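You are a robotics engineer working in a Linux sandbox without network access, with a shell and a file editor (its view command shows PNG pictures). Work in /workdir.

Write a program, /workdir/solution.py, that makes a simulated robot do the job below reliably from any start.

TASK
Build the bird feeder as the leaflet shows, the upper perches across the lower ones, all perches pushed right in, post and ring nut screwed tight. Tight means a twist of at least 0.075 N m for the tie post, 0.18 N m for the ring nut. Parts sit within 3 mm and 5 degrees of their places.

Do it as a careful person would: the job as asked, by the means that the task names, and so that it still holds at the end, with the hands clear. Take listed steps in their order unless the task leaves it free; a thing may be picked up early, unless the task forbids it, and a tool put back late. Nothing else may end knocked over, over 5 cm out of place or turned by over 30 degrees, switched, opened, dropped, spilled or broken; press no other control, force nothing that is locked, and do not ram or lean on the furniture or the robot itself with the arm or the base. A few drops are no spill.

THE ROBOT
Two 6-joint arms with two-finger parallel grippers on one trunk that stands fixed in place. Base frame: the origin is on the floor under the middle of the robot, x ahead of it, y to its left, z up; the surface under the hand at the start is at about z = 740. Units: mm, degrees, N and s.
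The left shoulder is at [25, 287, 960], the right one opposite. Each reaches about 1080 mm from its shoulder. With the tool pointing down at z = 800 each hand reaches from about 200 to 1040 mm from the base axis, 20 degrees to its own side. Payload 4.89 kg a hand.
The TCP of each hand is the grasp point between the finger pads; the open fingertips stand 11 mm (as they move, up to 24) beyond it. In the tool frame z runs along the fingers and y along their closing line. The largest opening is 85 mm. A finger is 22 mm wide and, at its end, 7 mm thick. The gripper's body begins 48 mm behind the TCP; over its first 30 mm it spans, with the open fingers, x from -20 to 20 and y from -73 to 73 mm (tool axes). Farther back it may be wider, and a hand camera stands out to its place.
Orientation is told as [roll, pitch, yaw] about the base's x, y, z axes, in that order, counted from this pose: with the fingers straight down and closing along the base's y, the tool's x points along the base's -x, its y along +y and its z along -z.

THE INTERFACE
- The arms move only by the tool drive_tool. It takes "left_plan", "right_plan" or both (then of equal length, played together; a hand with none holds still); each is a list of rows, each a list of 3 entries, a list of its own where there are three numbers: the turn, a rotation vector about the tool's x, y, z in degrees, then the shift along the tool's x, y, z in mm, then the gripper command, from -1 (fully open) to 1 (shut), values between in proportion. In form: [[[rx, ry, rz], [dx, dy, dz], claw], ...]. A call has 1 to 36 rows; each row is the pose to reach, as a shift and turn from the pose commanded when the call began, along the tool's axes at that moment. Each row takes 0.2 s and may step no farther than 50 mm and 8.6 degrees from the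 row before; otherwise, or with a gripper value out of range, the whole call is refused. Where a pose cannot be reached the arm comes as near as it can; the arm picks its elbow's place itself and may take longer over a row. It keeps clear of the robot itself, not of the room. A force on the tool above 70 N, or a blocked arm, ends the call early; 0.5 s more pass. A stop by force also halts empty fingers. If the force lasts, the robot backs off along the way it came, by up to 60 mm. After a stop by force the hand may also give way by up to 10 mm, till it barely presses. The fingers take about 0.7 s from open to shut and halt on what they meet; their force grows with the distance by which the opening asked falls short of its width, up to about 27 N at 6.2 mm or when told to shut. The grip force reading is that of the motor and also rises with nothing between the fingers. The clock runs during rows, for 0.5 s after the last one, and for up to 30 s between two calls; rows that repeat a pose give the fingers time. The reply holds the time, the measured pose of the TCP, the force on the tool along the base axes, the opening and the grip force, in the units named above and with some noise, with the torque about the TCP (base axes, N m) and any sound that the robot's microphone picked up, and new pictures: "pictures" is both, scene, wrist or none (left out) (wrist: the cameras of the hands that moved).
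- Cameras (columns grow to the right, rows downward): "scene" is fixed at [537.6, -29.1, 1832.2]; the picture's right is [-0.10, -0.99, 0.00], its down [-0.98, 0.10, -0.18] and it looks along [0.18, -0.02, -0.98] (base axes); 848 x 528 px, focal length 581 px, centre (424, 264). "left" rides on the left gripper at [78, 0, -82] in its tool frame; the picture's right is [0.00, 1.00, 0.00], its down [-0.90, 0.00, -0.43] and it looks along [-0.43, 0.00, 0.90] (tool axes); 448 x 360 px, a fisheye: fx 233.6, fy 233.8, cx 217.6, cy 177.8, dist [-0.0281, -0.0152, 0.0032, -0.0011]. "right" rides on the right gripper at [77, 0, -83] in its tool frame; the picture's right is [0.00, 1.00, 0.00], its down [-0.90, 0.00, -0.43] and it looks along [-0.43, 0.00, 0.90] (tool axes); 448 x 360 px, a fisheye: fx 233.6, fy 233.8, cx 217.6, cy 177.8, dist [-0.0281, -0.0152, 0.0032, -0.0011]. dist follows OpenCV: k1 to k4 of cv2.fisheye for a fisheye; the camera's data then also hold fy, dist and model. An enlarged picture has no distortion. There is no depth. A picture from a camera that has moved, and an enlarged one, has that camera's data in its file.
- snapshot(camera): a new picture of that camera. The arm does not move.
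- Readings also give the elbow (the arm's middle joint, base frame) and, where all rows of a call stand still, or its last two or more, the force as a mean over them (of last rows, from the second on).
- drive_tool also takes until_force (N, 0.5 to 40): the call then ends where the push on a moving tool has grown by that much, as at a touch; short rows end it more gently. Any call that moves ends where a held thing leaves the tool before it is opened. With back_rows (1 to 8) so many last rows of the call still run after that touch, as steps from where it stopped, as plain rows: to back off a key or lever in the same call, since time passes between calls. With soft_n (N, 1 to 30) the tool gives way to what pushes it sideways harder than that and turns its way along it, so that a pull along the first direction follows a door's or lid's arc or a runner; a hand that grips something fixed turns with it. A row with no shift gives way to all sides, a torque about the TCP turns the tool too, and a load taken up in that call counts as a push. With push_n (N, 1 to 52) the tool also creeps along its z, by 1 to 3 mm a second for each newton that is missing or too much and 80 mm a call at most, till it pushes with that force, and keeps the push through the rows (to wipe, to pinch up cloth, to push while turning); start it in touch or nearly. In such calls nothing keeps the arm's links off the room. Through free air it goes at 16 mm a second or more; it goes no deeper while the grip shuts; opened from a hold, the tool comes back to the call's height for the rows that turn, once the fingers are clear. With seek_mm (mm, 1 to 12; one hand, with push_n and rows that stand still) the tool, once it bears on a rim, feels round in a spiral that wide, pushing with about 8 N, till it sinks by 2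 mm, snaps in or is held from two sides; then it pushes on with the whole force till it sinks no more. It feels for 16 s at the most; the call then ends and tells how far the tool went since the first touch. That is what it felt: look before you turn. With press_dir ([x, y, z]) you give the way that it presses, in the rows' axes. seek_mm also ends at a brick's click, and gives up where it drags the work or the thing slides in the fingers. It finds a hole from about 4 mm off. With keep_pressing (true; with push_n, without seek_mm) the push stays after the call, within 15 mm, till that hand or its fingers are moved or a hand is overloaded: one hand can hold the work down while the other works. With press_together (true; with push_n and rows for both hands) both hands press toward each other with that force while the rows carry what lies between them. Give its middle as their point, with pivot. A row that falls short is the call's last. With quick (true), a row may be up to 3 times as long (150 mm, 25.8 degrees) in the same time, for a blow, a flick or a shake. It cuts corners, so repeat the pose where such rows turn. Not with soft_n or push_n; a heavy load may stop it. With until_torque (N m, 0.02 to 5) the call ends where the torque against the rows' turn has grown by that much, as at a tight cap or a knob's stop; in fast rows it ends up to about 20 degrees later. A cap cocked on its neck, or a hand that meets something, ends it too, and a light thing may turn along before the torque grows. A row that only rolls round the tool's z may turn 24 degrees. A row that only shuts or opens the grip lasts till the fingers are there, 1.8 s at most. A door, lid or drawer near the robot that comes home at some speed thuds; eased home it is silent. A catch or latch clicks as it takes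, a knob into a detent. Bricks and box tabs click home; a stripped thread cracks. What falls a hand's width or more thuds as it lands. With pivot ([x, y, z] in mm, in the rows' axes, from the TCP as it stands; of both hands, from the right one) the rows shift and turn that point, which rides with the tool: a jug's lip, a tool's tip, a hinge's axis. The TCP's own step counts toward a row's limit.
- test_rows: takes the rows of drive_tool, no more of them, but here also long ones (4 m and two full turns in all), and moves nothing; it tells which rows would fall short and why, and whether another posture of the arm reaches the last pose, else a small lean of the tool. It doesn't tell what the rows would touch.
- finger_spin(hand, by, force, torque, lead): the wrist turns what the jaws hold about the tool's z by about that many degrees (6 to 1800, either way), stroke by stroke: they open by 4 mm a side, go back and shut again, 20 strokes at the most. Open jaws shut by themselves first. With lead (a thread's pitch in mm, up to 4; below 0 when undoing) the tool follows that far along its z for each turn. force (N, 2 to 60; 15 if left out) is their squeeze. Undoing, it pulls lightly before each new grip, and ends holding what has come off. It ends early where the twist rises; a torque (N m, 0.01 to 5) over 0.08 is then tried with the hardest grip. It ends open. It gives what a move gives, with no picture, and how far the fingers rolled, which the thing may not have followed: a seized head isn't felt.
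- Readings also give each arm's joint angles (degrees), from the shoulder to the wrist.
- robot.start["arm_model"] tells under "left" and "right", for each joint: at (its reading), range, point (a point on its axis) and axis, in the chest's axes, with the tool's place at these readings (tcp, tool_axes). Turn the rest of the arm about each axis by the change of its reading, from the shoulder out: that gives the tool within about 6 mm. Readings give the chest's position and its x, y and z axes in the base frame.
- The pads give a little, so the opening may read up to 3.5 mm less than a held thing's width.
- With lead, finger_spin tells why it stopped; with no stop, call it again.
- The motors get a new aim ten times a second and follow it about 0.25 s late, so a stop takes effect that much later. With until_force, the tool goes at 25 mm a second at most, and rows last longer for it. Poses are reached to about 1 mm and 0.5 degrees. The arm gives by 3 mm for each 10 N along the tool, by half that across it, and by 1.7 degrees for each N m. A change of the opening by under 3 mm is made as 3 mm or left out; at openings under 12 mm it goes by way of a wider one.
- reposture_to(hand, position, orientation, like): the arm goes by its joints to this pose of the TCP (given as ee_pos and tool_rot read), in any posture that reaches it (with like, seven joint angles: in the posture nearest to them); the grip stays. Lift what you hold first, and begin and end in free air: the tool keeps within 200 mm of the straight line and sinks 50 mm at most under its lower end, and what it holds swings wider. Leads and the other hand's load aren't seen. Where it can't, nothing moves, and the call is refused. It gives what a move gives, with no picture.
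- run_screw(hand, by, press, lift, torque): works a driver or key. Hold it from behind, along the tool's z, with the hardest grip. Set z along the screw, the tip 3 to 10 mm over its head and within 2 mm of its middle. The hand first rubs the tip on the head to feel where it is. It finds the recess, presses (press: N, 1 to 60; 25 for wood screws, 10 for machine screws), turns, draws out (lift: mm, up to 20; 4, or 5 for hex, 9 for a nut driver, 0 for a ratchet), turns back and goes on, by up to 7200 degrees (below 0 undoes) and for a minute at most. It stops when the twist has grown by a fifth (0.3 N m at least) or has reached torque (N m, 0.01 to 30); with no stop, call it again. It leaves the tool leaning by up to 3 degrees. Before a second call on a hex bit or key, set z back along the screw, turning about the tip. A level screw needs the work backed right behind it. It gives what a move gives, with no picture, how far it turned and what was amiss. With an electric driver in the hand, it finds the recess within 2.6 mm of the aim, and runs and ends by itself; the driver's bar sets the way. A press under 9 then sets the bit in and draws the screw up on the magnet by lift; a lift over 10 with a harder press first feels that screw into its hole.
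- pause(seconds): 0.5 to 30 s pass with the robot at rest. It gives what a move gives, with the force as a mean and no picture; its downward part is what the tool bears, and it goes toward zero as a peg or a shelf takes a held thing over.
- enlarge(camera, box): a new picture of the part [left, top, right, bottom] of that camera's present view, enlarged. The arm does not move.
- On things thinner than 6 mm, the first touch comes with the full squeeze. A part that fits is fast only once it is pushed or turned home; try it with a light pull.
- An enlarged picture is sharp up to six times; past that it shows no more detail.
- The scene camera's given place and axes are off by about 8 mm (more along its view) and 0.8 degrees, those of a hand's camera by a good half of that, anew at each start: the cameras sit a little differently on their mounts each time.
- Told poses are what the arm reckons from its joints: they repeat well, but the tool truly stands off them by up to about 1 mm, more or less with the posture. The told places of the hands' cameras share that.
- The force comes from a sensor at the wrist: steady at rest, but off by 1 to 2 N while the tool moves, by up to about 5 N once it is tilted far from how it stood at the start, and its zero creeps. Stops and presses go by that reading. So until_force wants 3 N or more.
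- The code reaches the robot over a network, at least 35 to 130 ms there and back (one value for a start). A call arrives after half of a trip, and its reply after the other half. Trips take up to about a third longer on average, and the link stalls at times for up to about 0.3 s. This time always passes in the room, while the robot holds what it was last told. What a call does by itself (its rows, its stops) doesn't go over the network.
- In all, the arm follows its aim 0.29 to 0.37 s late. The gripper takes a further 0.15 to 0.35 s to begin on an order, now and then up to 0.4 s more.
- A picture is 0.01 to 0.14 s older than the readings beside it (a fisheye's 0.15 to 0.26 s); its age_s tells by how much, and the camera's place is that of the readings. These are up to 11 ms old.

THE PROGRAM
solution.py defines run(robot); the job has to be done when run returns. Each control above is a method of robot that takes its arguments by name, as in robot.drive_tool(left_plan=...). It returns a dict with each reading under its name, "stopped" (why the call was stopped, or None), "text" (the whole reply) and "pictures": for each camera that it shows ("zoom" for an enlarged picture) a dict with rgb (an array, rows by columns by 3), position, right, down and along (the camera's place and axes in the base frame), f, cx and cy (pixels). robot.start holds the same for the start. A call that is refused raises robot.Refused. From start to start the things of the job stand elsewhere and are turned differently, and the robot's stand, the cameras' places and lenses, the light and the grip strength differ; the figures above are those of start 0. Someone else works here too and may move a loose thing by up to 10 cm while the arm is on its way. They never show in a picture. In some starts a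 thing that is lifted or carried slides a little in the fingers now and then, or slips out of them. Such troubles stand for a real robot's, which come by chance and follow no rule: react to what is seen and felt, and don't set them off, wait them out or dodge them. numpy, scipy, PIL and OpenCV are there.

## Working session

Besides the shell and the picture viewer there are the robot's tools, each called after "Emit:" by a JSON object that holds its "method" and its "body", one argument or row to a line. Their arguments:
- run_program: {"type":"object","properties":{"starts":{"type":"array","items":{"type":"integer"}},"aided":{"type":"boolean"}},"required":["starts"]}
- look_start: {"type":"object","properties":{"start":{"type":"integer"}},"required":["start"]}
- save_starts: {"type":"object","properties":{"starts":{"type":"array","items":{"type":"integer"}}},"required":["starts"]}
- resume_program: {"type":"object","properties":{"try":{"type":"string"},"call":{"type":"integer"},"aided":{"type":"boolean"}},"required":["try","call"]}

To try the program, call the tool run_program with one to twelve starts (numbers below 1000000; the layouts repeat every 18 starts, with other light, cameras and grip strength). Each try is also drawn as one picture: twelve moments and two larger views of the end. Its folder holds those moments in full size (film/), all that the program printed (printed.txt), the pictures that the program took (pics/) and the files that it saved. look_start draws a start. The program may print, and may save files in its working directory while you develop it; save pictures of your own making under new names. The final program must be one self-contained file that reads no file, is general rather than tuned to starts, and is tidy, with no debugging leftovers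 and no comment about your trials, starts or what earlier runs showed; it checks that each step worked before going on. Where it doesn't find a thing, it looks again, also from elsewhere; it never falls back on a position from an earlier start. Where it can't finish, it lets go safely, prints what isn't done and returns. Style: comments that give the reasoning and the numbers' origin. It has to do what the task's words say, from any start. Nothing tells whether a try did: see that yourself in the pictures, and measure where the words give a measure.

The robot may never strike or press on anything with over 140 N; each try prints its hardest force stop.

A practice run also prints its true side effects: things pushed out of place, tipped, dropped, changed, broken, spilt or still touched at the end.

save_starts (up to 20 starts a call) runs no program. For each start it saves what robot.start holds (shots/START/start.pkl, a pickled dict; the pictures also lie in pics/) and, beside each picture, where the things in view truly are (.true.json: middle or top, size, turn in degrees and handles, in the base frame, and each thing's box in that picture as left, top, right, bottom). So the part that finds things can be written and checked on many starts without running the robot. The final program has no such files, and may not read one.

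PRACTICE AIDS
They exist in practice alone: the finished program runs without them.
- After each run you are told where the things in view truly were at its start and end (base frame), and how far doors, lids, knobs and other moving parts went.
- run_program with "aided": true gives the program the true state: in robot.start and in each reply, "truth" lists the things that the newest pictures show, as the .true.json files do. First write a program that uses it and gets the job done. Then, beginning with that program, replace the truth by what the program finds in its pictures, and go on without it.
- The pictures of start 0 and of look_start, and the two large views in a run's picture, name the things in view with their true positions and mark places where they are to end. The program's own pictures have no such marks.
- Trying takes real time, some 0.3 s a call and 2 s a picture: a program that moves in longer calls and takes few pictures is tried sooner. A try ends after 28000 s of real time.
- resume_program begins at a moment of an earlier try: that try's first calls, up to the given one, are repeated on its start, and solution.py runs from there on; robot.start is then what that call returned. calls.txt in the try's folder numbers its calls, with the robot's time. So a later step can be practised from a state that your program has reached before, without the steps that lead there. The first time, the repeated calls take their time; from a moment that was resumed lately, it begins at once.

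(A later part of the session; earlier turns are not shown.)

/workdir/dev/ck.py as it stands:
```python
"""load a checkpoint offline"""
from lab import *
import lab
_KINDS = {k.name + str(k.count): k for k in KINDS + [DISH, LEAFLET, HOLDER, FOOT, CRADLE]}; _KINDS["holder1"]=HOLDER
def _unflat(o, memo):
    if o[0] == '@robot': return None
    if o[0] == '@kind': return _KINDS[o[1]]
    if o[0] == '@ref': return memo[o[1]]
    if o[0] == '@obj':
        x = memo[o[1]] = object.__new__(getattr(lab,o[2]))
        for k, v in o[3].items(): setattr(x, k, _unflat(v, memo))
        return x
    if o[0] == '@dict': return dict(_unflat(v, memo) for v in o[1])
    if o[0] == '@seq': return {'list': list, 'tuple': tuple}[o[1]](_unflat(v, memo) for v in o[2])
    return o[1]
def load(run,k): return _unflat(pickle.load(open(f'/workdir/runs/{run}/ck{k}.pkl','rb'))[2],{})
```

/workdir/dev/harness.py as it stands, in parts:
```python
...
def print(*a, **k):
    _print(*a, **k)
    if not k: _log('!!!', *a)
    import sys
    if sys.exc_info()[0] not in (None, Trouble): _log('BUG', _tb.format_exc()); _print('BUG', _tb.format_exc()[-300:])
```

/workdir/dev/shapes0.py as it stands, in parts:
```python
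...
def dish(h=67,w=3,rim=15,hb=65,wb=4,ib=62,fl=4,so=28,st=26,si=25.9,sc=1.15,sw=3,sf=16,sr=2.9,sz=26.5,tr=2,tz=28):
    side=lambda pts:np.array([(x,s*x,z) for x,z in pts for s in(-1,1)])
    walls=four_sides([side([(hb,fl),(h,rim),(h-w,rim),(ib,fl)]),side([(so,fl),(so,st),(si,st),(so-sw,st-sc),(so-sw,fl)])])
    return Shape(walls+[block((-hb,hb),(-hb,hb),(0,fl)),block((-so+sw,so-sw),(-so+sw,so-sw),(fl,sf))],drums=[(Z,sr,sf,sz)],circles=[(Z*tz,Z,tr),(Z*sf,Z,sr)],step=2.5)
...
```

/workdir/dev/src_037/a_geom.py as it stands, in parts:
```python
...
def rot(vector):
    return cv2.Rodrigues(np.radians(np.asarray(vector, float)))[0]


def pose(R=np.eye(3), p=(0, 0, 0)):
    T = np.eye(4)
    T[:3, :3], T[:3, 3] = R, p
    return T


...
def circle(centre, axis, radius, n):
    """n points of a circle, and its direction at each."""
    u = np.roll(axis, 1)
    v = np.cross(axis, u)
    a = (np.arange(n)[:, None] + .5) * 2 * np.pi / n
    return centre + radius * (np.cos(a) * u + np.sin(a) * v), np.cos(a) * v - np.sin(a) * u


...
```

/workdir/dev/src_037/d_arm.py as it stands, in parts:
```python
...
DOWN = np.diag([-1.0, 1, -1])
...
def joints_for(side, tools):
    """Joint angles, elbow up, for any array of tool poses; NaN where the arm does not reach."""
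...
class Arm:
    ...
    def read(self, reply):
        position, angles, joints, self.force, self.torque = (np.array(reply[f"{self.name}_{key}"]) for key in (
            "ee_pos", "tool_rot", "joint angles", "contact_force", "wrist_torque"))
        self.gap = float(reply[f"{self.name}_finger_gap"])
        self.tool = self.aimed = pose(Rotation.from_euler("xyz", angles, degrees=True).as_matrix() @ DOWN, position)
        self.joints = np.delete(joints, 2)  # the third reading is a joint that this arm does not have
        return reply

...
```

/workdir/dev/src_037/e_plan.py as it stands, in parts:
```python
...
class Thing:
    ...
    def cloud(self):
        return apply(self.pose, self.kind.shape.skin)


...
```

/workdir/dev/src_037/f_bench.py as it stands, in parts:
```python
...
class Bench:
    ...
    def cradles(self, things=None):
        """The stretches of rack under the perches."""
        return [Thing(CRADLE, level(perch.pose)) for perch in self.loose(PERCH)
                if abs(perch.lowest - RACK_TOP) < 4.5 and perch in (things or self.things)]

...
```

```bash
cd /workdir; grep -n "class Table" -A75 src/c_vision.py; sed -n 180,192p runs/037_start122/calls.txt | cut -c1-300
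```

```text
410:class Table:
411-    """The table top, from a left and a right picture of it: its front edge, its ends, and where it is bare.
412-
413-    The left end is at a wall, the right one at a sink. leaflet is the pose of the card that stands on it.
414-    """
415-
416-    def __init__(self, pictures):
417-        self.xs, self.ys = np.arange(480, 1240, 4.0), np.arange(-800, 800, 4.0)
418-        self.grid = block(self.xs, self.ys, (0,)).reshape(len(self.xs), -1, 3)
419-
420-        def where(colour):
421-            left, right = (sample(picture.coarse.colours[colour].astype(np.uint8), picture.coarse.project(self.grid + Z * TABLE))
422-                           for picture in pictures)
423-            # Seams and knots are no obstacles, hence the median.
424-            return cv2.medianBlur(np.where(self.grid[..., 1] > 0, left, right), 5) > 0
425-
426-        wood, tan, grey = where("wood"), where("tan"), where("grey")  # tan takes in the wood's glossy stripes
427-        # Under a part there is whichever shows nearest to it, wood or tray.
428-        self.bare = cv2.medianBlur((depth_in(~tan) < depth_in(~grey)).astype(np.uint8), 7) > 0
429-        # The trays leave a rim of bare wood along the front edge, and the floor before it has none.
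430-        self.front = self.xs[np.argmax(tan[:, np.abs(self.ys) < 400].mean(1) > .6)]
431-        along = self.ys[wood[(self.xs > self.front) & (self.xs < self.front + 400)].mean(0) > .4]
432-        if np.ptp(np.r_[along, 0]) < 800 or self.front > 800:
433-            raise Trouble("the table is not to be made out")
434-        self.end, self.wall = along.min(), along.max()
435-        self.leaflet = self._card((where("white") & (self.ys > self.end) & (self.ys < self.wall)).astype(np.float32) - wood)
436-
437-    def _card(self, whiteness):
438-        """Its lower edge is where a band as wide as the card is white, with wood before it and at its ends."""
439-        band = np.full((13, 113), -.6, np.float32)
440-        band[:5], band[5:, 4:-4] = -1, 1
441-        best = (-np.inf,)
442-        for yaw in range(-25, 26):  # it faces the robot
443-            turning = cv2.getRotationMatrix2D((200, 130), -yaw, 1)
444-            scores = cv2.filter2D(cv2.warpAffine(whiteness, turning, whiteness.shape[::-1]), -1, band, anchor=(56, 5))
445-            row, column = np.unravel_index(scores.argmax(), scores.shape)
446-            best = max(best, (scores.max(), yaw, *cv2.invertAffineTransform(turning) @ [column, row - .5, 1]))
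447-        _, yaw, column, row = best
448-        return pose(rot(Z * yaw), [self.xs[0] + 4 * row, self.ys[0] + 4 * column, TABLE])
449-
450-    def off_ends(self, points):
451-        """How far points are from the wall and the sink. Both end about level with the table's front edge."""
452-        x, y, z = np.moveaxis(points, -1, 0)
453-        return np.maximum(np.minimum(self.wall - y, np.maximum(y - self.end, z - SINK)), self.front - 40 - x)
454-
455-    def holds(self, point, margin):
456-        """May a part lie at this point? Not right at the ends, whose lines would pass for a perch or a post."""
457-        x, y = point[:2]
458-        return bool(min(x - self.front, self.front + 560 - x, y - self.end - 50, self.wall - 50 - y) > -margin)
180 432.4 s enlarge
181 433.9 s drive_tool
182 437.6 s drive_tool
183 438.9 s drive_tool
184 445.7 s drive_tool
185 447.0 s drive_tool
186 449.1 s drive_tool
187 450.5 s drive_tool
188 453.0 s drive_tool
189 453.1 s enlarge
190 454.5 s pause
191 455.6 s pause
192 456.7 s pause
```

```bash
cd /workdir; grep -n "TRAY\b" src/a_geom.py src/c_vision.py | head; cd dev; cat > /tmp/t1.py <<'E'
from ck import *
j=load('037_start122',5)
t=j.table
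im=np.dstack([t.bare*200+40]*3).astype(np.uint8)
im=cv2.resize(im,None,fx=4,fy=4,interpolation=cv2.INTER_NEAREST)
def px(p): return (int(p[1]+800),int(p[0]-480))
for th in j.things+j.cradles():
    for p in th.cloud[::3]: cv2.circle(im,px(p),0,(0,0,255),-1)
cv2.circle(im,px(j.dish.pose[:3,3]),95,(0,255,0),1)
im=im[100:500,550:1150][::-1,::-1]
cv2.imwrite('../pics/m.png',cv2.resize(im,None,fx=2,fy=2))
print(j.dish.pose[:3,3],t.front,j.place)
E
python3 -c "exec(open('/tmp/t1.py').read())"
```

```text
src/c_vision.py:4:TABLE, TRAY, RACK_TOP = 740, 749, 756  # heights of what the parts lie on
src/c_vision.py:81:        return self.shrunk(self.scale(self.at_height(self.size / 2, TRAY)))
src/c_vision.py:287:    floor = TRAY if kind is FOOT else np.clip(lowest, TABLE, RACK_TOP + 10)
src/c_vision.py:326:    floor = (RACK_TOP if kind is PERCH else TRAY) - 3
src/c_vision.py:368:    width = int(min(shape.radius, 60) * smaller[0].scale(smaller[0].at_height(smaller[0].size / 2, TRAY))) | 1
src/c_vision.py:374:        poses = [T for up in ups for T in resting_poses(kind, up, TRAY)]
[732.25  41.47 739.38] 676.0 [732.  40.]
```

View /workdir/pics/m.png

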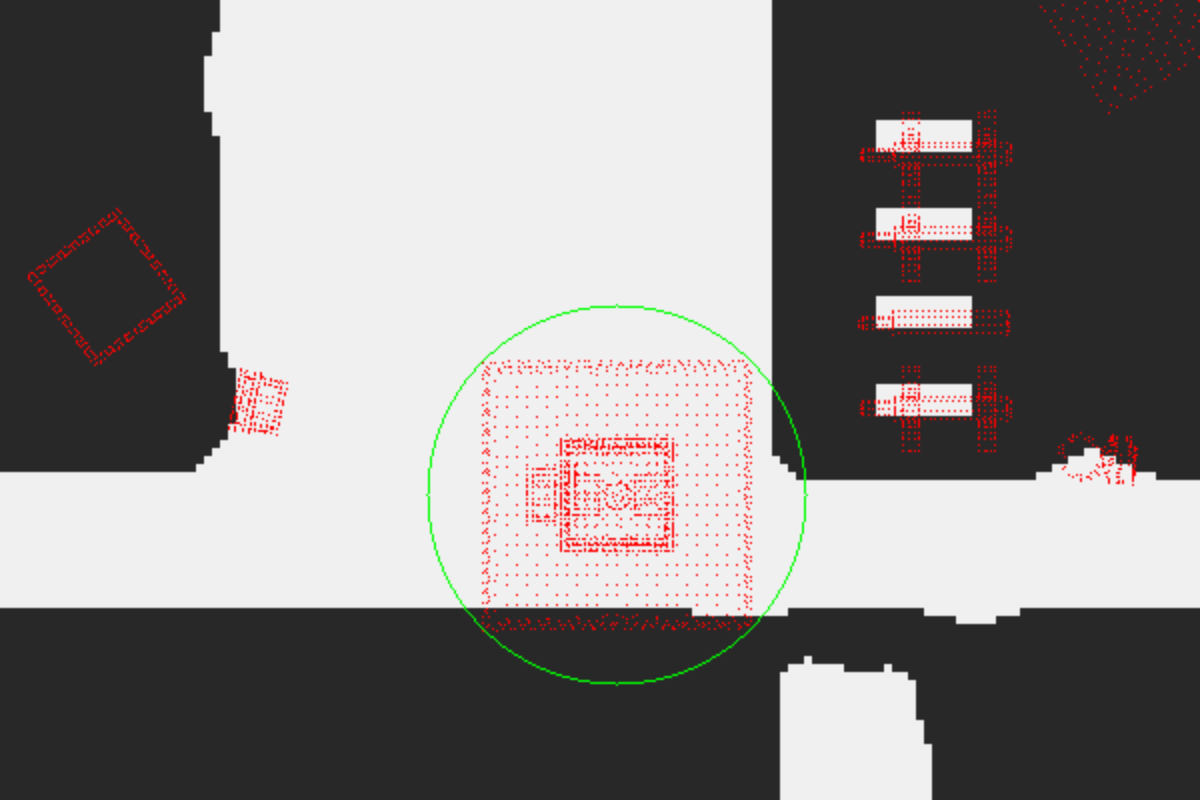

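```bash
cd /workdir; cd dev; cat > /tmp/t1.py <<'E'
from ck import *
j=load('037_start122',5)
R=rot(-Y*8)@DOWN
for arm in j.arms:
  for y in (240,150):
    ok=[x for x in range(500,900,5) if not np.isnan(joints_for(arm.side,pose(R,np.array([x,arm.side*y,1220])-R@arm.camera[:3,3]))[0])]
    print(arm.name,y,min(ok),max(ok))
import glob
print(sorted((load(r.split('/')[-1],1).table.front) for r in glob.glob('../runs/03[07]_*')))
E
python3 -c "exec(open('/tmp/t1.py').read())"; cd ..; W=190 ./lg 037_start110 17 19 | grep -v "plan" | cut -c1-230 | head -120
```

```text
left 240 500 790
left 150 500 765
right 240 500 790
right 150 500 765
[np.float64(576.0), np.float64(576.0), np.float64(576.0), np.float64(576.0), np.float64(580.0), np.float64(580.0), np.float64(580.0), np.float64(580.0), np.float64(628.0), np.float64(628.0), np.float64(628.0), np.float64(628.0), np.float64(628.0), np.float64(676.0)]
=== 17 ring nut call 495 sim 1123s real
 #496 1134s r 21 p[351.4 -400.3 979.8] r[0. 0. 0.] F[-0.5 0. 0.5] g31.5
 #497 1138s l 19 p[703.1 66.5 915.5] r[1. -60. -91.] F[1.7 -0.7 0. ] g66.8
 #498 fit dish 0.44 n536 at [705.2 -16. 753.7] moved [1.3 1.5 0.1 0. 0.3 -0. ] vs truth [1.2 2. -0.3]
 #499 1140s l 2 p[704.7 67.7 915.5] r[-0. -60. -90.] F[1.5 -0.8 0.2] g66.8
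 #500 1144s l 16 {'until_force': 5} p[705.1 10.4 883.2] r[-0. -60. -90.] F[2. -1.2 0. ] g66.8
 #501 1146s l 1 p[705.1 10.5 883.4] r[-0. -60. -90.] F[1.9 -0.9 0.2] g56.1
 #502 1151s r 15 p[675.7 -340.2 841.3] r[-0. 1. -73.] F[-1.4 -0.1 0.6] g31.5
 #503 1153s r 1 p[675.6 -340.2 841.3] r[-0. 1. -73.] F[-1.5 -0.3 0.1] g34.9
 #504 fit ring nut 0.27 n165 at [674.9 -336.7 765.7] moved [-0.7 -0.3 -0. -0.3 2.8 3. ]
 #504 fit ring nut 0.42 n198 at [674. -336.5 768.9] moved [-0.6 -0. 3.2 11.2 2.2 -3.3]
 recognised ring nut 0.54 at [674.1 -336.5 769.5] up [-0. 0. 1.]
 #504 fit ring nut 0.54 n193 at [674.1 -336.6 769.3] moved [-0.1 0.2 0.9 0.1 0.1 1.4]
 #504 fit ring nut 0.53 n195 at [674.2 -336.9 768.5] moved [0.1 -0.1 0.1 -0. 0. -0.1]
 #505 1155s r 2 p[674. -336.8 840.8] r[-0. 0. -76.] F[-0.8 -0.9 0.2] g34.9
 #506 1159s r 16 {'until_force': 5} p[674.5 -336.8 774.6] r[-0. -0. -76.] F[-0.5 0.2 0.6] g34.4
 #507 1161s r 1 p[674.5 -336.9 774.6] r[-0. -0. -76.] F[-0.9 0.2 0.6] g23.1
 #508 1163s r 9 p[673.9 -337.1 819.7] r[-0. -0. -76.] F[-1.2 -0.4 -1.4] g23.1
 #509 1169s r 22 p[706.7 -15.1 1031.1] r[0. -0. 15.] F[-1.5 -0.8 0.2] g23.1
 #510 fit ring nut 0.31 n166 at [707.1 -14. 1024.6] moved [1.4 -0.4 -0.4 0. -0.1 1. ]
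 #510 fit ring nut 0.27 n165 at [706.8 -14.2 1025. ] moved [-0.3 1.1 -0. 0.2 0.3 -0.1]
 #510 fit ring nut 0.31 n166 at [707.1 -14. 1024.6] moved [1.4 -0.4 -0.4 0. -0.1 1. ]
 #510 fit ring nut 0.34 n165 at [707.9 -13.7 1023.4] moved [-1.7 1.2 1.7 0.4 -1. -0. ]
 #511 fit dish 0.47 n220 at [704.2 -17.3 753.2] moved [-1. -1.4 -0.5 -0. -0. 0. ] vs truth [0.2 0.7 -0.8]
 #512 fit washer 0.35 n138 at [703.6 -16.7 974.9] moved [-0.7 0.2 0.3 -0. -0. -0. ] vs truth [-0.4 0.3 -0.1]
 #513 1171s r 2 p[702.5 -18.5 1019.2] r[-0. 1. 16.] F[-1.2 0.2 -0.4] g23.1
 #514 1174s r 11 {'until_force': 8} p[702.8 -18.4 1011.4] r[0. 1. 15.] F[-0.3 -0.7 1. ] g23.1 STOP: the force on the tool changed by as much as was asked
 left 0.3 8
 #515 1175s r 1 p[702.8 -18.4 1011.4] r[0. 1. 15.] F[-0.8 -0.6 0.1] g34.4
 #516 1178s r 9 p[702.5 -18.4 1076.1] r[0. 1. 15.] F[-0.4 -0.5 -0.3] g34.4
 #517 fit dish 0.49 n208 at [704. -17.8 752.9] moved [0.4 -0.7 -0.6 -0. -0.1 -0. ] vs truth [0. 0.2 -1.1]
 #518 fit ring nut 0.47 n194 at [703.4 -17.5 1005. ] moved [-0.3 0.2 2.2 -0.5 0.2 -0.3]
 #518 fit ring nut 0.28 n194 at [704.1 -17.2 1003.1] moved [0. -0.4 0.3 -0. 0.1 -0. ]
 #518 fit ring nut 0.47 n194 at [703.4 -17.5 1005. ] moved [-0.3 0.2 2.2 -0.5 0.2 -0.3]
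 #518 fit ring nut 0.47 n194 at [703.4 -17.5 1005.1] moved [-0.3 0.3 2.4 -0.1 0.2 -0. ]
 #518 fit ring nut 0.47 n194 at [703.4 -17.5 1005. ] moved [-0.3 0.2 2.2 -0.5 0.2 -0.3]
 #518 fit ring nut 0.48 n194 at [703. -17.6 1005.8] moved [-0.3 0.7 3.1 -0. 0.2 0.2]
 check ring nut [(0.28, array([0. , -0.4, 0.3, -0. , 0.1, -0. ])), (0.47, array([-0.3, 0.3, 2.4, -0.1, 0.2, -0. ])), (0.48, array([-0.3, 0.7, 3.1, -0. , 0.2, 0.2]))]
 #519 1180s r 2 p[704.3 -17.4 1075.4] r[-0. 0. 15.] F[-1.4 -0.6 -0.3] g34.4
 #520 fit dish 0.49 n204 at [704.2 -17.3 752.8] moved [0.1 0.4 -0.1 -0. -0. 0. ] vs truth [0.2 0.7 -1.2]
 #521 1182s r 2 p[703.9 -16.6 1074.2] r[-0. 0. 15.] F[-0.7 -0.6 -0.2] g34.4
 #522 1186s r 15 {'until_force': 5} p[703.9 -16.5 1010.6] r[-0. 0. 15.] F[-1.3 -0.2 0.1] g34.4
 #523 1187s r 1 p[704.2 -17.3 1010.7] r[-0. 0. 15.] F[-0.6 -2.8 -0.2] g23.1
 #524 1252s r finger_spin {'hand': 'right', 'by': 1800, 'force': 20, 'torque': 0.238, 'lead': 1} p[704.2 -18.3 1009.5] r[-0. -1. -125.] F[-1.5 -0.1 -0.6] g35.3 fingers rolled: 1040.0 strokes
 #525 1315s r finger_spin {'hand': 'right', 'by': 1800, 'force': 20, 'torque': 0.238, 'lead': 1} p[704.1 -18.4 1007.6] r[-1. -0. -124.] F[-1.2 -0.3 -0.1] g34.9 fingers rolled: 900.0 strokes:
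 #526 1355s r finger_spin {'hand': 'right', 'by': 1800, 'force': 20, 'torque': 0.238, 'lead': 1} p[704.3 -17.8 1006.7] r[-0. 0. -89.] F[-1.2 -0.5 0.3] g35.3 fingers rolled: 283.0 strokes: 4 
 #527 1356s r 1 p[704.3 -17.7 1006.8] r[-0. 0. -89.] F[-0.9 -0.3 0.4] g35.3
 #528 1359s r 9 p[705.1 -18.4 1072. ] r[-0. 0. -89.] F[-1.8 -0.3 -0.7] g35.3
 #529 1360s l 1 p[705.1 10.5 883.2] r[-0. -60. -90.] F[1.5 -0.4 -0.8] g67.2
 #530 1363s l 9 p[705.1 67.1 915.2] r[-0. -60. -90.] F[2. -0.9 -0.2] g67.2
 #531 fit dish 0.26 n205 at [703.5 -17.4 752.9] moved [-0.6 -0.1 0.1 0. -0. -0.1] vs truth [-0.5 0.6 -1.1]
!!! ring nut: the feeder is not where it was
 #532 1364s r pause {'seconds': 0.5} p[705.1 -18.3 1072. ] r[-0. 0. -89.] F[-1.9 -0.5 -0.6] g35.3
 #533 1365s r pause {'seconds': 0.5} p[705.1 -18.3 1072. ] r[-0. 0. -89.] F[-1.8 -0.4 -0.7] g35.3
 #534 1370s r 21 p[350.8 -401. 980.9] r[0. -0. 0.] F[-1.1 -0.6 0.2] g35.3
 #535 1375s l 21 p[792.1 148.8 1149.6] r[0. -8. 0.] F[-0.4 -0.4 -0.2] g67.2
 #536 1377s l 1 p[792.7 148.8 1149.7] r[0. -8. 0.] F[0.1 -0.7 0. ] g85.3
 #552 1383s l 19 p[350.5 399.7 978.4] r[-0. -0. -0.] F[0.2 0.2 0.9] g85.3
 #553 1387s r 19 p[794.9 -151.2 1147.4] r[-0. -8. -0.] F[-1.6 -1. -0.1] g35.3
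 #554 1389s r 1 p[794.9 -151.2 1147.3] r[-0. -8. -0.] F[-1.7 -1.3 -0.5] g85.3
 #569 fit feeder 0.25 n746 at [705.5 -16.7 879.3] moved [1.3 0.2 1.1 -0.1 0.1 -0.4] vs truth [0.5 0.3 1.3]
 #569 fit feeder 0.28 n427 at [704.5 -17. 878.5] moved [0.2 0.2 0.3 0.1 0.1 -0. ] vs truth [-0.5 0. 0.5]
 #570 1396s r 12 p[639.2 -38.4 1054.1] r[27. -42. -19.] F[-1. -0.9 0.7] g85.3
 #571 fit dish 0.43 n544 at [703.7 -17.5 754. ] moved [-0.6 -0.4 -0. -0. 0. -0.1] vs truth [-0.3 0.5 -0. ]
 #572 fit ring nut 0.55 n213 at [704.1 -17.2 998.9] moved [0.2 -0.5 -0.4 -0.3 0.5 75.4]
 #572 fit ring nut 0.54 n212 at [703.9 -17.2 999. ] moved [0.2 -0.2 -0.4 -0.1 0.2 -0. ]
 #572 fit ring nut 0.55 n213 at [704.1 -17.2 998.9] moved [0.2 -0.5 -0.4 -0.3 0.5 75.4]
 #572 fit ring nut 0.55 n212 at [704. -17.2 998.9] moved [0.3 -0.2 -0.4 -0.1 0.2 -0. ]
 #572 fit ring nut 0.55 n213 at [704.1 -17.2 998.9] moved [0.2 -0.5 -0.4 -0.3 0.5 75.4]
 #572 fit ring nut 0.55 n213 at [704.2 -17.2 998.9] moved [0.3 -0.4 -0.5 -0.6 0.2 0.1]
 check ring nut [(0.54, array([0.2, -0.2, -0.4, -0.1, 0.2, -0. ])), (0.55, array([0.3, -0.2, -0.4, -0.1, 0.2, -0. ])), (0.55, array([0.3, -0.4, -0.5, -0.6, 0.2, 0.1]))]
 #573 1404s r 18 p[350.1 -399.7 980.8] r[0. 0. -0.] F[-1.7 0.1 0.1] g85.3
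 #574 1409s l 19 p[704.7 66.3 915.2] r[0. -60. -90.] F[1.3 -0.3 0.1] g85.3
 #575 1410s l 1 p[704.7 66.3 915.2] r[0. -60. -90.] F[1.4 0. -0.2] g67.2
 #576 fit dish 0.43 n557 at [705.2 -16.2 753.7] moved [1.5 1.3 -0.3 -0. 0.1 -0. ] vs truth [1.2 1.8 -0.3]
 #577 1412s l 2 p[705.9 67. 916.1] r[-0. -60. -90.] F[1.5 0.2 -0.2] g67.2
 #578 1416s l 16 {'until_force': 5} p[705.7 10.9 883.3] r[-0. -60. -90.] F[1.9 -0.1 -0.2] g67.2
 #579 1418s l 1 p[705.6 11. 883.3] r[-0. -60. -90.] F[2.1 0.1 0.3] g56.1
 #580 1424s r 21 p[705.3 -15.7 1070.2] r[0. 0. 15.] F[-1.9 -0.8 0. ] g85.3
 #581 1425s r 1 p[705.3 -15.8 1070.3] r[0. 0. 15.] F[-2. -0.9 0. ] g35.3
 #582 fit dish 0.47 n213 at [704.3 -17.3 753.3] moved [-0.9 -1.1 -0.4 -0. -0. 0.1] vs truth [0.3 0.7 -0.7]
 #583 1427s r 2 p[704.8 -17. 1070.5] r[0. 0. 15.] F[-1.7 -0.8 0.2] g35.3
 #584 1430s r 15 {'until_force': 5} p[704.2 -17.2 1005.7] r[0. 0. 15.] F[-1.7 -0.5 0.2] g34.9
 #585 1432s r 1 p[704.6 -17.9 1006.1] r[-0. 0. 15.] F[-2. -2.6 1.6] g23.5
 #586 1444s r finger_spin {'hand': 'right', 'by': 1800, 'force': 20, 'torque': 0.238, 'lead': 1} p[704.8 -18.1 1006.1] r[0. 0. 9.] F[-1.8 -0.6 -0.3] g35.3 fingers rolled: 0.0 strokes: 2 stop
 #587 1445s r 1 p[704.8 -18. 1006.1] r[0. 0. 9.] F[-1.9 -0.4 -0.2] g35.3
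 #588 1448s r 9 p[704.7 -17.8 1070.8] r[0. 0. 9.] F[-1.5 -0.2 -0.8] g35.3
 #589 1449s l 1 p[705.5 11.1 883.2] r[-0. -60. -90.] F[1.5 -0.4 -0.2] g67.2
 #590 1451s l 9 p[705.6 67. 915.5] r[-0. -60. -90.] F[2.1 -1.1 -0.3] g67.2
 #591 fit dish 0.49 n211 at [704.3 -17.5 753.1] moved [-0.1 -0.2 -0.2 -0. -0. 0.2] vs truth [0.3 0.5 -0.9]
 #592 fit ring nut 0.42 n202 at [703.1 -17.2 1000. ] moved [-0. 1.2 1.6 0. 0.6 74.1]
 #592 fit ring nut 0.34 n204 at [703.8 -17.1 998.4] moved [0.3 0.6 -0.1 -0.1 -0.1 0. ]
 #592 fit ring nut 0.42 n202 at [703.1 -17.2 1000. ] moved [-0. 1.2 1.6 0. 0.6 74.1]
 #592 fit ring nut 0.34 n204 at [703.9 -17.1 998.3] moved [0.3 0.5 -0.2 -0. -0. 0. ]
 #592 fit ring nut 0.42 n202 at [703.1 -17.2 1000. ] moved [-0. 1.2 1.6 0. 0.6 74.1]
 #592 fit ring nut 0.44 n203 at [702.9 -17.3 1000.6] moved [0.1 1.5 2.1 -0.1 0.3 0.1]
 check ring nut [(0.34, array([0.3, 0.6, -0.1, -0.1, -0.1, 0. ])), (0.34, array([0.3, 0.5, -0.2, -0. , -0. , 0. ])), (0.44, array([0.1, 1.5, 2.1, -0.1, 0.3, 0.1]))]
!!! ring nut: the ring nut is not tight yet
 #593 1453s r pause {'seconds': 0.5} p[704.7 -17.7 1070.8] r[0. 0. 9.] F[-1.2 -0.1 -0.4] g35.3
 #594 1454s r pause {'seconds': 0.5} p[704.8 -17.7 1070.8] r[0. 0. 9.] F[-1.4 -0.4 -0.8] g35.3
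 #595 1460s r 21 p[350.1 -400.1 980.6] r[0. -0. 0.] F[-0.9 0.1 0. ] g35.3
 #596 1465s l 23 p[721.8 149.2 1149.5] r[-0. -8. 0.] F[-0.3 -0.2 -0.6] g67.2
 #597 1466s l 1 p[721.9 149.2 1149.4] r[-0. -8. 0.] F[-0.3 -0.2 -0.5] g85.3
 #613 1472s l 17 p[349.9 400.6 979.7] r[-0. -0. -0.] F[0.4 -0.1 0.3] g85.3
 #614 1477s r 17 p[725.4 -152.5 1147.4] r[-0. -8. -0.] F[-1.8 -0.9 0.7] g35.3
 #615 1478s r 1 p[725.5 -152.5 1147.4] r[-0. -8. -0.] F[-1.7 -0.4 0.5] g84.8
 #630 fit feeder 0.24 n836 at [705.8 -16.4 881.9] moved [1.2 0.9 2.4 -0.1 0.1 0. ] vs truth [-0.2 0.6 3.9]
 #630 fit feeder 0.30 n580 at [704.9 -17.2 879.8] moved [0.4 0.2 0.2 -0. 0.1 -0. ] vs truth [-1.1 -0.2 1.8]
 #631 1486s r 10 p[655. -64. 1057.4] r[27. -42. 6.] F[-2.5 -2.4 0.8] g84.8
 #632 fit dish 0.41 n494 at [704.2 -17.1 753.5] moved [-0.5 0.2 -0.5 -0. 0.1 0. ] vs truth [0.2 0.9 -0.5]
 #633 fit ring nut 0.50 n216 at [704.5 -16.7 998.4] moved [0.4 -0.1 -2.7 -0.2 -0. 74.2]
 #633 fit ring nut 0.47 n217 at [703.9 -17. 998.7] moved [0. 0.5 -2.4 -0.1 -0.1 -0.1]
 #633 fit ring nut 0.50 n216 at [704.5 -16.7 998.4] moved [0.4 -0.1 -2.7 -0.2 -0. 74.2]
 #633 fit ring nut 0.50 n216 at [704.4 -16.7 998.4] moved [0.3 -0. -2.7 -0. -0. -0. ]
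 #633 fit ring nut 0.50 n216 at [704.5 -16.7 998.4] moved [0.4 -0.1 -2.7 -0.2 -0. 74.2]
 #633 fit ring nut 0.50 n216 at [704.7 -16.6 998.3] moved [0.5 -0.3 -2.8 -0.1 -0.2 0.1]
 check ring nut [(0.47, array([0. , 0.5, -2.4, -0.1, -0.1, -0.1])), (0.5, array([0.3, -0. , -2.7, -0. , -0. , -0. ])), (0.5, array([0.5, -0.3, -2.8, -0.1, -0.2, 0.1]))]
 #634 1494s r 16 p[349.3 -398.6 980.4] r[0. 0. -0.] F[-1.2 -0.9 0.4] g84.8
 #635 1499s l 19 p[704.9 66.6 914.6] r[-1. -60. -89.] F[1.7 -0.1 -0.3] g85.3
 #636 1500s l 1 p[704.8 66.8 914.7] r[-1. -60. -89.] F[1.3 -0.1 0. ] g67.2
```

```bash
cd /workdir; W=170 ./lg 037_start124 18 19 | grep -E "fit|!!!|check|===" | cut -c1-170 | head -50; echo; W=170 ./lg 037_start150 17 17 | grep -E "spin|!!!|check|===|fit dish|fit feeder" | cut -c1-200; grep -n "LIKELY\b.*=\|SURE.*=" src/c_vision.py | head -3; grep -n "def holds" -B12 -A6 src/c_vision.py | head -40
```

```text
=== 18 last look at the perches call 554 sim 1397s real
 #557 fit dish 0.52 n585 at [688.2 10. 753.6] moved [-2.4 -2.1 -0.8 0.1 0.1 0. ] vs truth [-0.8 -0. -0.4]
 #558 fit perch 0.49 n105 at [737.4 10. 773.7] moved [0.2 0.1 -0.1 0. 0.3 0.2] vs truth [-0.6 -1. -1.3]
 #558 fit perch 0.49 n105 at [737.4 10. 773.7] moved [0.2 0.1 -0.1 0. 0.3 0.2] vs truth [-0.6 -1. -1.3]
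 #558 fit perch 0.51 n106 at [737.3 11.9 774.4] moved [0. 2. 0.5 0. 0. 0.8] vs truth [-0.7 0.9 -0.6]
 check perch [(0.49, array([0.2, 0.1, -0.1, 0. , 0.3, 0.2])), (0.49, array([0.2, 0.1, -0.1, 0. , 0.3, 0.2])), (0.51, array([0. , 2. , 0.5, 0. , 0. , 0.8]))]
 #560 fit dish 0.60 n597 at [688.3 9.6 753. ] moved [0.1 -0.4 -0.6 0. 0. 0. ] vs truth [-0.7 -0.4 -1. ]
 #561 fit perch 0.40 n127 at [639.6 9.6 773.7] moved [0.2 -0. 0.2 -0. -0.6 0.1] vs truth [0.6 -1.4 -0.3]
 #561 fit perch 0.40 n133 at [637.9 9.6 773.6] moved [-1.5 -0. 0.1 -0. -0.6 0. ] vs truth [-1.1 -1.4 -0.4]
 #561 fit perch 0.40 n128 at [639.6 9.7 773.7] moved [0.1 0.1 0.2 -0. -0.7 0.5] vs truth [0.6 -1.3 -0.3]
 check perch [(0.4, array([0.2, -0. , 0.2, -0. , -0.6, 0.1])), (0.4, array([-1.5, -0. , 0.1, -0. , -0.6, 0. ])), (0.4, array([0.1, 0.1, 0.2, -0. , -0.7, 0.5]))]
 #563 fit dish 0.52 n692 at [687.6 9.3 753.4] moved [-0.7 -0.2 0.3 -0. -0.1 0. ] vs truth [-1.4 -0.7 -0.6]
 #564 fit perch 0.52 n113 at [687.8 58.1 861.7] moved [-0. -0.1 -0.1 0.1 0. 0.1] vs truth [-0.2 -3.9 -0.3]
 #564 fit perch 0.61 n120 at [687.8 61. 861.6] moved [-0.1 2.8 -0.2 -0. -0. -0.2] vs truth [-0.2 -1. -0.4]
 #564 fit perch 0.61 n134 at [687.2 61. 861.8] moved [-0.6 2.7 0. -0.4 -0. -1.2] vs truth [-0.8 -1. -0.2]
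 check perch [(0.52, array([-0. , -0.1, -0.1, 0.1, 0. , 0.1])), (0.61, array([-0.1, 2.8, -0.2, -0. , -0. , -0.2])), (0.61, array([-0.6, 2.7, 0. , -0.4, -0. , -1.2]))]
 #567 fit dish 0.48 n630 at [689.3 10.2 754.8] moved [1.8 0.9 1.4 0.2 -0.1 0. ] vs truth [0.3 0.2 0.8]
 #568 fit perch 0.57 n106 at [689.3 -39.1 862.9] moved [0.1 0.1 -0. -0.5 -0. 0.4] vs truth [1.3 -1.1 -0.1]
 #568 fit perch 0.57 n106 at [689.3 -39.1 862.9] moved [0.1 0.1 -0. -0.5 -0. 0.3] vs truth [1.3 -1.1 -0.1]
 #568 fit perch 0.57 n106 at [689.7 -39.1 862.8] moved [0.5 0.1 -0.1 -0.5 -0. 0.5] vs truth [1.7 -1.1 -0.2]
 check perch [(0.57, array([0.1, 0.1, -0. , -0.5, -0. , 0.4])), (0.57, array([0.1, 0.1, -0. , -0.5, -0. , 0.3])), (0.57, array([0.5, 0.1, -0.1, -0.5, -0. , 0.5]))]
 #572 fit dish 0.54 n199 at [688.1 9.6 753.8] moved [-1.3 -0.6 -1. -0. -0.1 0.1] vs truth [-0.9 -0.4 -0.2]
 #581 fit dish 0.15 n206 at [690.7 12.5 754. ] moved [3.9 4.8 -0. 0. -0. 2.9] vs truth [4.7 4.5 -0. ]
!!! last look at the perches: the feeder is not where it was
 #618 fit feeder 0.12 n492 at [685.9 7.8 880.3] moved [-1. 0.4 0.9 0.1 0. 0.4] vs truth [-2.1 0.8 2.3]
 #618 fit feeder 0.08 n695 at [690.2 3.9 879.6] moved [3.2 -3.8 0.2 0. 0. -1. ] vs truth [2.2 -3.1 1.6]
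!!! last look at the perches: the feeder is not to be seen
 #654 fit feeder 0.11 n589 at [683.6 8.5 879.4] moved [-3.4 0.9 -0. 0. 0. 2. ] vs truth [-4.4 1.5 1.4]
 #654 fit feeder 0.09 n781 at [689.7 5.1 878.3] moved [3.3 -2.6 -1.1 -0. -0.2 2.8] vs truth [1.7 -1.9 0.3]
 #658 fit dish 0.44 n531 at [685.7 7.2 753.1] moved [-3. -1.8 -0.9 0. 0. -0.3] vs truth [-0.3 -0.8 -0.9]
 #664 fit dish 0.42 n514 at [685.4 8.2 753.2] moved [-0.3 1. 0.1 -0. -0.1 -0. ] vs truth [0.4 1.2 -0.8]
 #673 fit dish 0.43 n299 at [685.4 15.1 753.6] moved [0. 6.9 0.4 0.1 -0. -0.4] vs truth [0.4 1.1 -0.4]
 #674 fit perch 0.50 n90 at [692.8 -33.9 861.9] moved [-0.8 0.4 0.1 0.1 0. -0.3] vs truth [-0.2 1.1 -1.1]
 #674 fit perch 0.51 n90 at [692.8 -33.9 862. ] moved [-0.8 0.5 0.2 0. 0. -0.4] vs truth [-0.2 1.1 -1. ]
 #674 fit perch 0.54 n88 at [692.9 -34.2 863.8] moved [-0.8 0.7 1.9 -0.2 -0. -0.5] vs truth [-0.1 0.8 0.8]
 check perch [(0.5, array([-0.8, 0.4, 0.1, 0.1, 0. , -0.3])), (0.51, array([-0.8, 0.5, 0.2, 0. , 0. , -0.4])), (0.54, array([-0.8, 0.7, 1.9, -0.2, -0. , -0.5]))]
 #677 fit dish 0.58 n565 at [684.4 13.4 753.7] moved [-1. -1.8 0.1 -0.1 0.1 0.1] vs truth [-0.6 -0.6 -0.3]
 #678 fit perch 0.53 n109 at [636. 6.5 774.5] moved [-0. 0.2 0.4 0. -0.6 0.3] vs truth [-0. -0.5 -0.5]
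 #678 fit perch 0.53 n109 at [636. 6.5 774.5] moved [-0. 0.2 0.4 0. -0.6 0.3] vs truth [-0. -0.5 -0.5]
 #678 fit perch 0.56 n113 at [635.9 5.9 774.3] moved [0.1 0.8 0.2 0.1 0. 2.2] vs truth [-0.1 -1.1 -0.7]
 check perch [(0.53, array([-0. , 0.2, 0.4, 0. , -0.6, 0.3])), (0.53, array([-0. , 0.2, 0.4, 0. , -0.6, 0.3])), (0.56, array([0.1, 0.8, 0.2, 0.1, 0. , 2.2]))]
 #680 fit dish 0.54 n594 at [685. 13.2 753.4] moved [0.6 -0.2 -0.3 0. 0.1 0. ] vs truth [-0. -0.8 -0.6]
 #681 fit perch 0.46 n111 at [733.4 19.8 774.1] moved [0.2 0.1 0.5 -0. 0.1 0.2] vs truth [-1.6 -1.2 0.1]
 #681 fit perch 0.49 n115 at [735. 20. 774.] moved [-1.5 0. 0.4 0. 0.1 0.1] vs truth [0. -1. 0.]
 #681 fit perch 0.50 n116 at [734.7 21.3 774.5] moved [-1.3 -1.3 0.9 -0. -0. -0.1] vs truth [-0.3 0.3 0.5]
 check perch [(0.46, array([0.2, 0.1, 0.5, -0. , 0.1, 0.2])), (0.49, array([-1.5, 0. , 0.4, 0. , 0.1, 0.1])), (0.5, array([-1.3, -1.3, 0.9, -0. , -0. , -0.1]))]
 #684 fit dish 0.48 n647 at [685.4 14.7 754.7] moved [0.4 1.5 1.3 0.1 -0.1 -0.1] vs truth [0.4 0.7 0.7]
 #685 fit perch 0.59 n110 at [692.3 -34.4 863.5] moved [-0.2 0.2 0.6 0.1 0. 0. ] vs truth [-0.7 0.6 0.5]
 #685 fit perch 0.59 n110 at [692.3 -34.5 863.5] moved [-0.2 0.3 0.6 0.2 0. -0.1] vs truth [-0.7 0.5 0.5]
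 #685 fit perch 0.60 n107 at [692.2 -34.7 863.5] moved [-0.1 0.5 0.7 0.4 -0. -1. ] vs truth [-0.8 0.3 0.5]

=== 17 ring nut call 522 sim 1210s real
 #525 fit dish 0.43 n557 at [714.4 -111.2 753.4] moved [1.4 1.5 -0.5 -0.1 0.3 0.2] vs truth [1.4 1.8 -0.6]
 #540 fit dish 0.00 n0 at [714.4 -111.2 753.4] moved [0. 0. 0. 0. 0. 0.] vs truth [1.4 1.8 -0.6]
 #546 fit dish 0.00 n0 at [715.1 -111.8 754.2] moved [-0. 0. 0. 0. 0. 0.] vs truth [2.1 1.2 0.2]
 check ring nut [(0.52, array([-0.2, -0.1, 1.1, -0.1, 0.1, 0. ])), (0.52, array([-0.1, -0.1, 1.1, -0.1, 0.1, 0. ])), (0.53, array([-0.4, -0.2, 1. , -0.1, 0.1, -0. ]))]
 #549 fit dish 0.41 n219 at [709.4 -112.7 753.7] moved [-5.7 -0.9 -0.4 -0. -0.1 -0.2] vs truth [-3.6 0.3 -0.3]
 #553 1350s r finger_spin {'hand': 'right', 'by': 1800, 'force': 20, 'torque': 0.238, 'lead': 1} p[712.7 -113.3 1008.3] r[0. -1. -135.] F[0.2 0.3 -0.5] g35.2 fingers roll
 #554 1412s r finger_spin {'hand': 'right', 'by': 1800, 'force': 20, 'torque': 0.238, 'lead': 1} p[713.4 -113.2 1006.7] r[-1. -1. -135.] F[0. 0.3 -0.7] g35.2 fingers roll
 #555 1470s r finger_spin {'hand': 'right', 'by': 1800, 'force': 20, 'torque': 0.238, 'lead': 1} p[712.7 -112.9 1005.7] r[-0. 0. -72.] F[0.5 0. 0.2] g35.2 fingers rolled:
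 #560 fit dish 0.32 n198 at [709.6 -113.2 753.8] moved [0.3 -0.5 0.1 0. 0. 0.1] vs truth [-3.4 -0.2 -0.2]
 check ring nut [(0.44, array([4.2, 0.4, 0.3, -0.1, -0.3, -0.1])), (0.42, array([4.1, 0.8, 1.1, -0.1, -0.2, -0. ])), (0.52, array([4.2, 0.8, 0.9, -1.1, -0. , -2.4]))]
!!! ring nut: the ring nut is not tight yet
 #599 fit feeder 0.26 n819 at [714.5 -113.4 878.4] moved [4.7 -0.3 -1.3 0. 0.4 -0. ] vs truth [0.5 -1.4 0.4]
 #599 fit feeder 0.48 n177 at [713.4 -112.5 880.2] moved [4.5 1. 0.6 0.1 0. -0. ] vs truth [-0.6 -0.5 2.2]
 #601 fit dish 0.53 n453 at [712.2 -112.7 753.9] moved [-2. -0.5 -0.1 -0.1 0. 0. ] vs truth [-0.8 0.3 -0.1]
 check ring nut [(0.52, array([-0.1, -0.2, -1.5, 0.2, 0.1, -0. ])), (0.54, array([0. , 0. , -1.6, 0.2, 0.1, 0. ])), (0.54, array([0.1, 0.1, -1.6, 0.6, -0.1, 0.2]))]
 #606 fit dish 0.43 n553 at [714.2 -111.5 753.4] moved [2.1 1.2 -0.6 -0.1 0. -0.1] vs truth [1.2 1.5 -0.6]
 #612 fit dish 0.59 n208 at [713.2 -112.7 753.1] moved [-1.1 -1.3 -0.3 -0. -0.1 0. ] vs truth [0.2 0.3 -0.9]
 #616 1562s r finger_spin {'hand': 'right', 'by': 1800, 'force': 20, 'torque': 0.238, 'lead': 1} p[713.6 -113.3 1007.3] r[-0. 0. 15.] F[0.1 0.4 -0.1] g35.2 fingers rolled
 #621 fit dish 0.61 n206 at [713.2 -112.9 753.2] moved [0.1 -0.2 0. -0. -0. 0.1] vs truth [0.2 0.1 -0.8]
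 check ring nut [(0.43, array([-0.2, -0.8, 0.1, -0.1, -0.2, 0. ])), (0.43, array([-0.3, -0.8, 0.4, -0.1, -0.1, 0. ])), (0.46, array([-0.9, -1. , 1.8, 0.3, 0. , -0.1]))]
6:LIKELY, SURE = .3, .47  # fits of the right part score from 0.4 to 0.8, those on mere clutter up to about 0.3
443-            turning = cv2.getRotationMatrix2D((200, 130), -yaw, 1)
444-            scores = cv2.filter2D(cv2.warpAffine(whiteness, turning, whiteness.shape[::-1]), -1, band, anchor=(56, 5))
445-            row, column = np.unravel_index(scores.argmax(), scores.shape)
446-            best = max(best, (scores.max(), yaw, *cv2.invertAffineTransform(turning) @ [column, row - .5, 1]))
447-        _, yaw, column, row = best
448-        return pose(rot(Z * yaw), [self.xs[0] + 4 * row, self.ys[0] + 4 * column, TABLE])
449-
450-    def off_ends(self, points):
451-        """How far points are from the wall and the sink. Both end about level with the table's front edge."""
452-        x, y, z = np.moveaxis(points, -1, 0)
453-        return np.maximum(np.minimum(self.wall - y, np.maximum(y - self.end, z - SINK)), self.front - 40 - x)
454-
455:    def holds(self, point, margin):
456-        """May a part lie at this point? Not right at the ends, whose lines would pass for a perch or a post."""
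457-        x, y = point[:2]
458-        return bool(min(x - self.front, self.front + 560 - x, y - self.end - 50, self.wall - 50 - y) > -margin)
```

```bash
cd /workdir; grep -h "fit feeder" runs/03[0-7]_*/log.txt | awk '{print $4,$5}' | tr '\n' ';' ; echo; grep -h "fit dish" runs/03[07]_*/log.txt | awk '{s=$4; n=substr($5,2); if (s<0.36) print s,n}' | sort | tr '\n' ';'
```

```text
0.26 n1155;0.32 n869;0.22 n1065;0.30 n375;0.30 n888;0.36 n258;0.42 n264;0.34 n712;0.50 n871;0.40 n725;0.34 n878;0.35 n264;0.33 n989;0.37 n360;0.28 n922;0.29 n760;0.33 n1021;0.29 n884;0.35 n875;0.35 n275;0.34 n999;0.37 n360;0.30 n924;0.28 n782;0.34 n1018;0.29 n865;0.35 n887;0.36 n267;0.35 n1005;0.38 n381;0.29 n922;0.28 n756;0.33 n1017;0.29 n884;0.34 n868;0.36 n259;0.33 n889;0.33 n259;0.25 n746;0.28 n427;0.24 n836;0.30 n580;0.32 n955;0.25 n941;0.52 n838;0.44 n840;0.36 n833;0.50 n144;0.39 n1021;0.35 n1064;0.12 n492;0.08 n695;0.11 n589;0.09 n781;0.26 n819;0.48 n177;
0.00 0;0.00 0;0.00 0;0.00 0;0.00 0;0.00 0;0.00 0;0.00 0;0.00 0;0.00 0;0.00 0;0.00 0;0.00 0;0.00 0;0.00 0;0.00 0;0.00 0;0.00 0;0.00 0;0.00 0;0.00 0;0.01 671;0.15 206;0.26 205;0.32 198;0.33 96;0.34 801;0.34 812;0.34 97;0.35 724;0.35 732;
```

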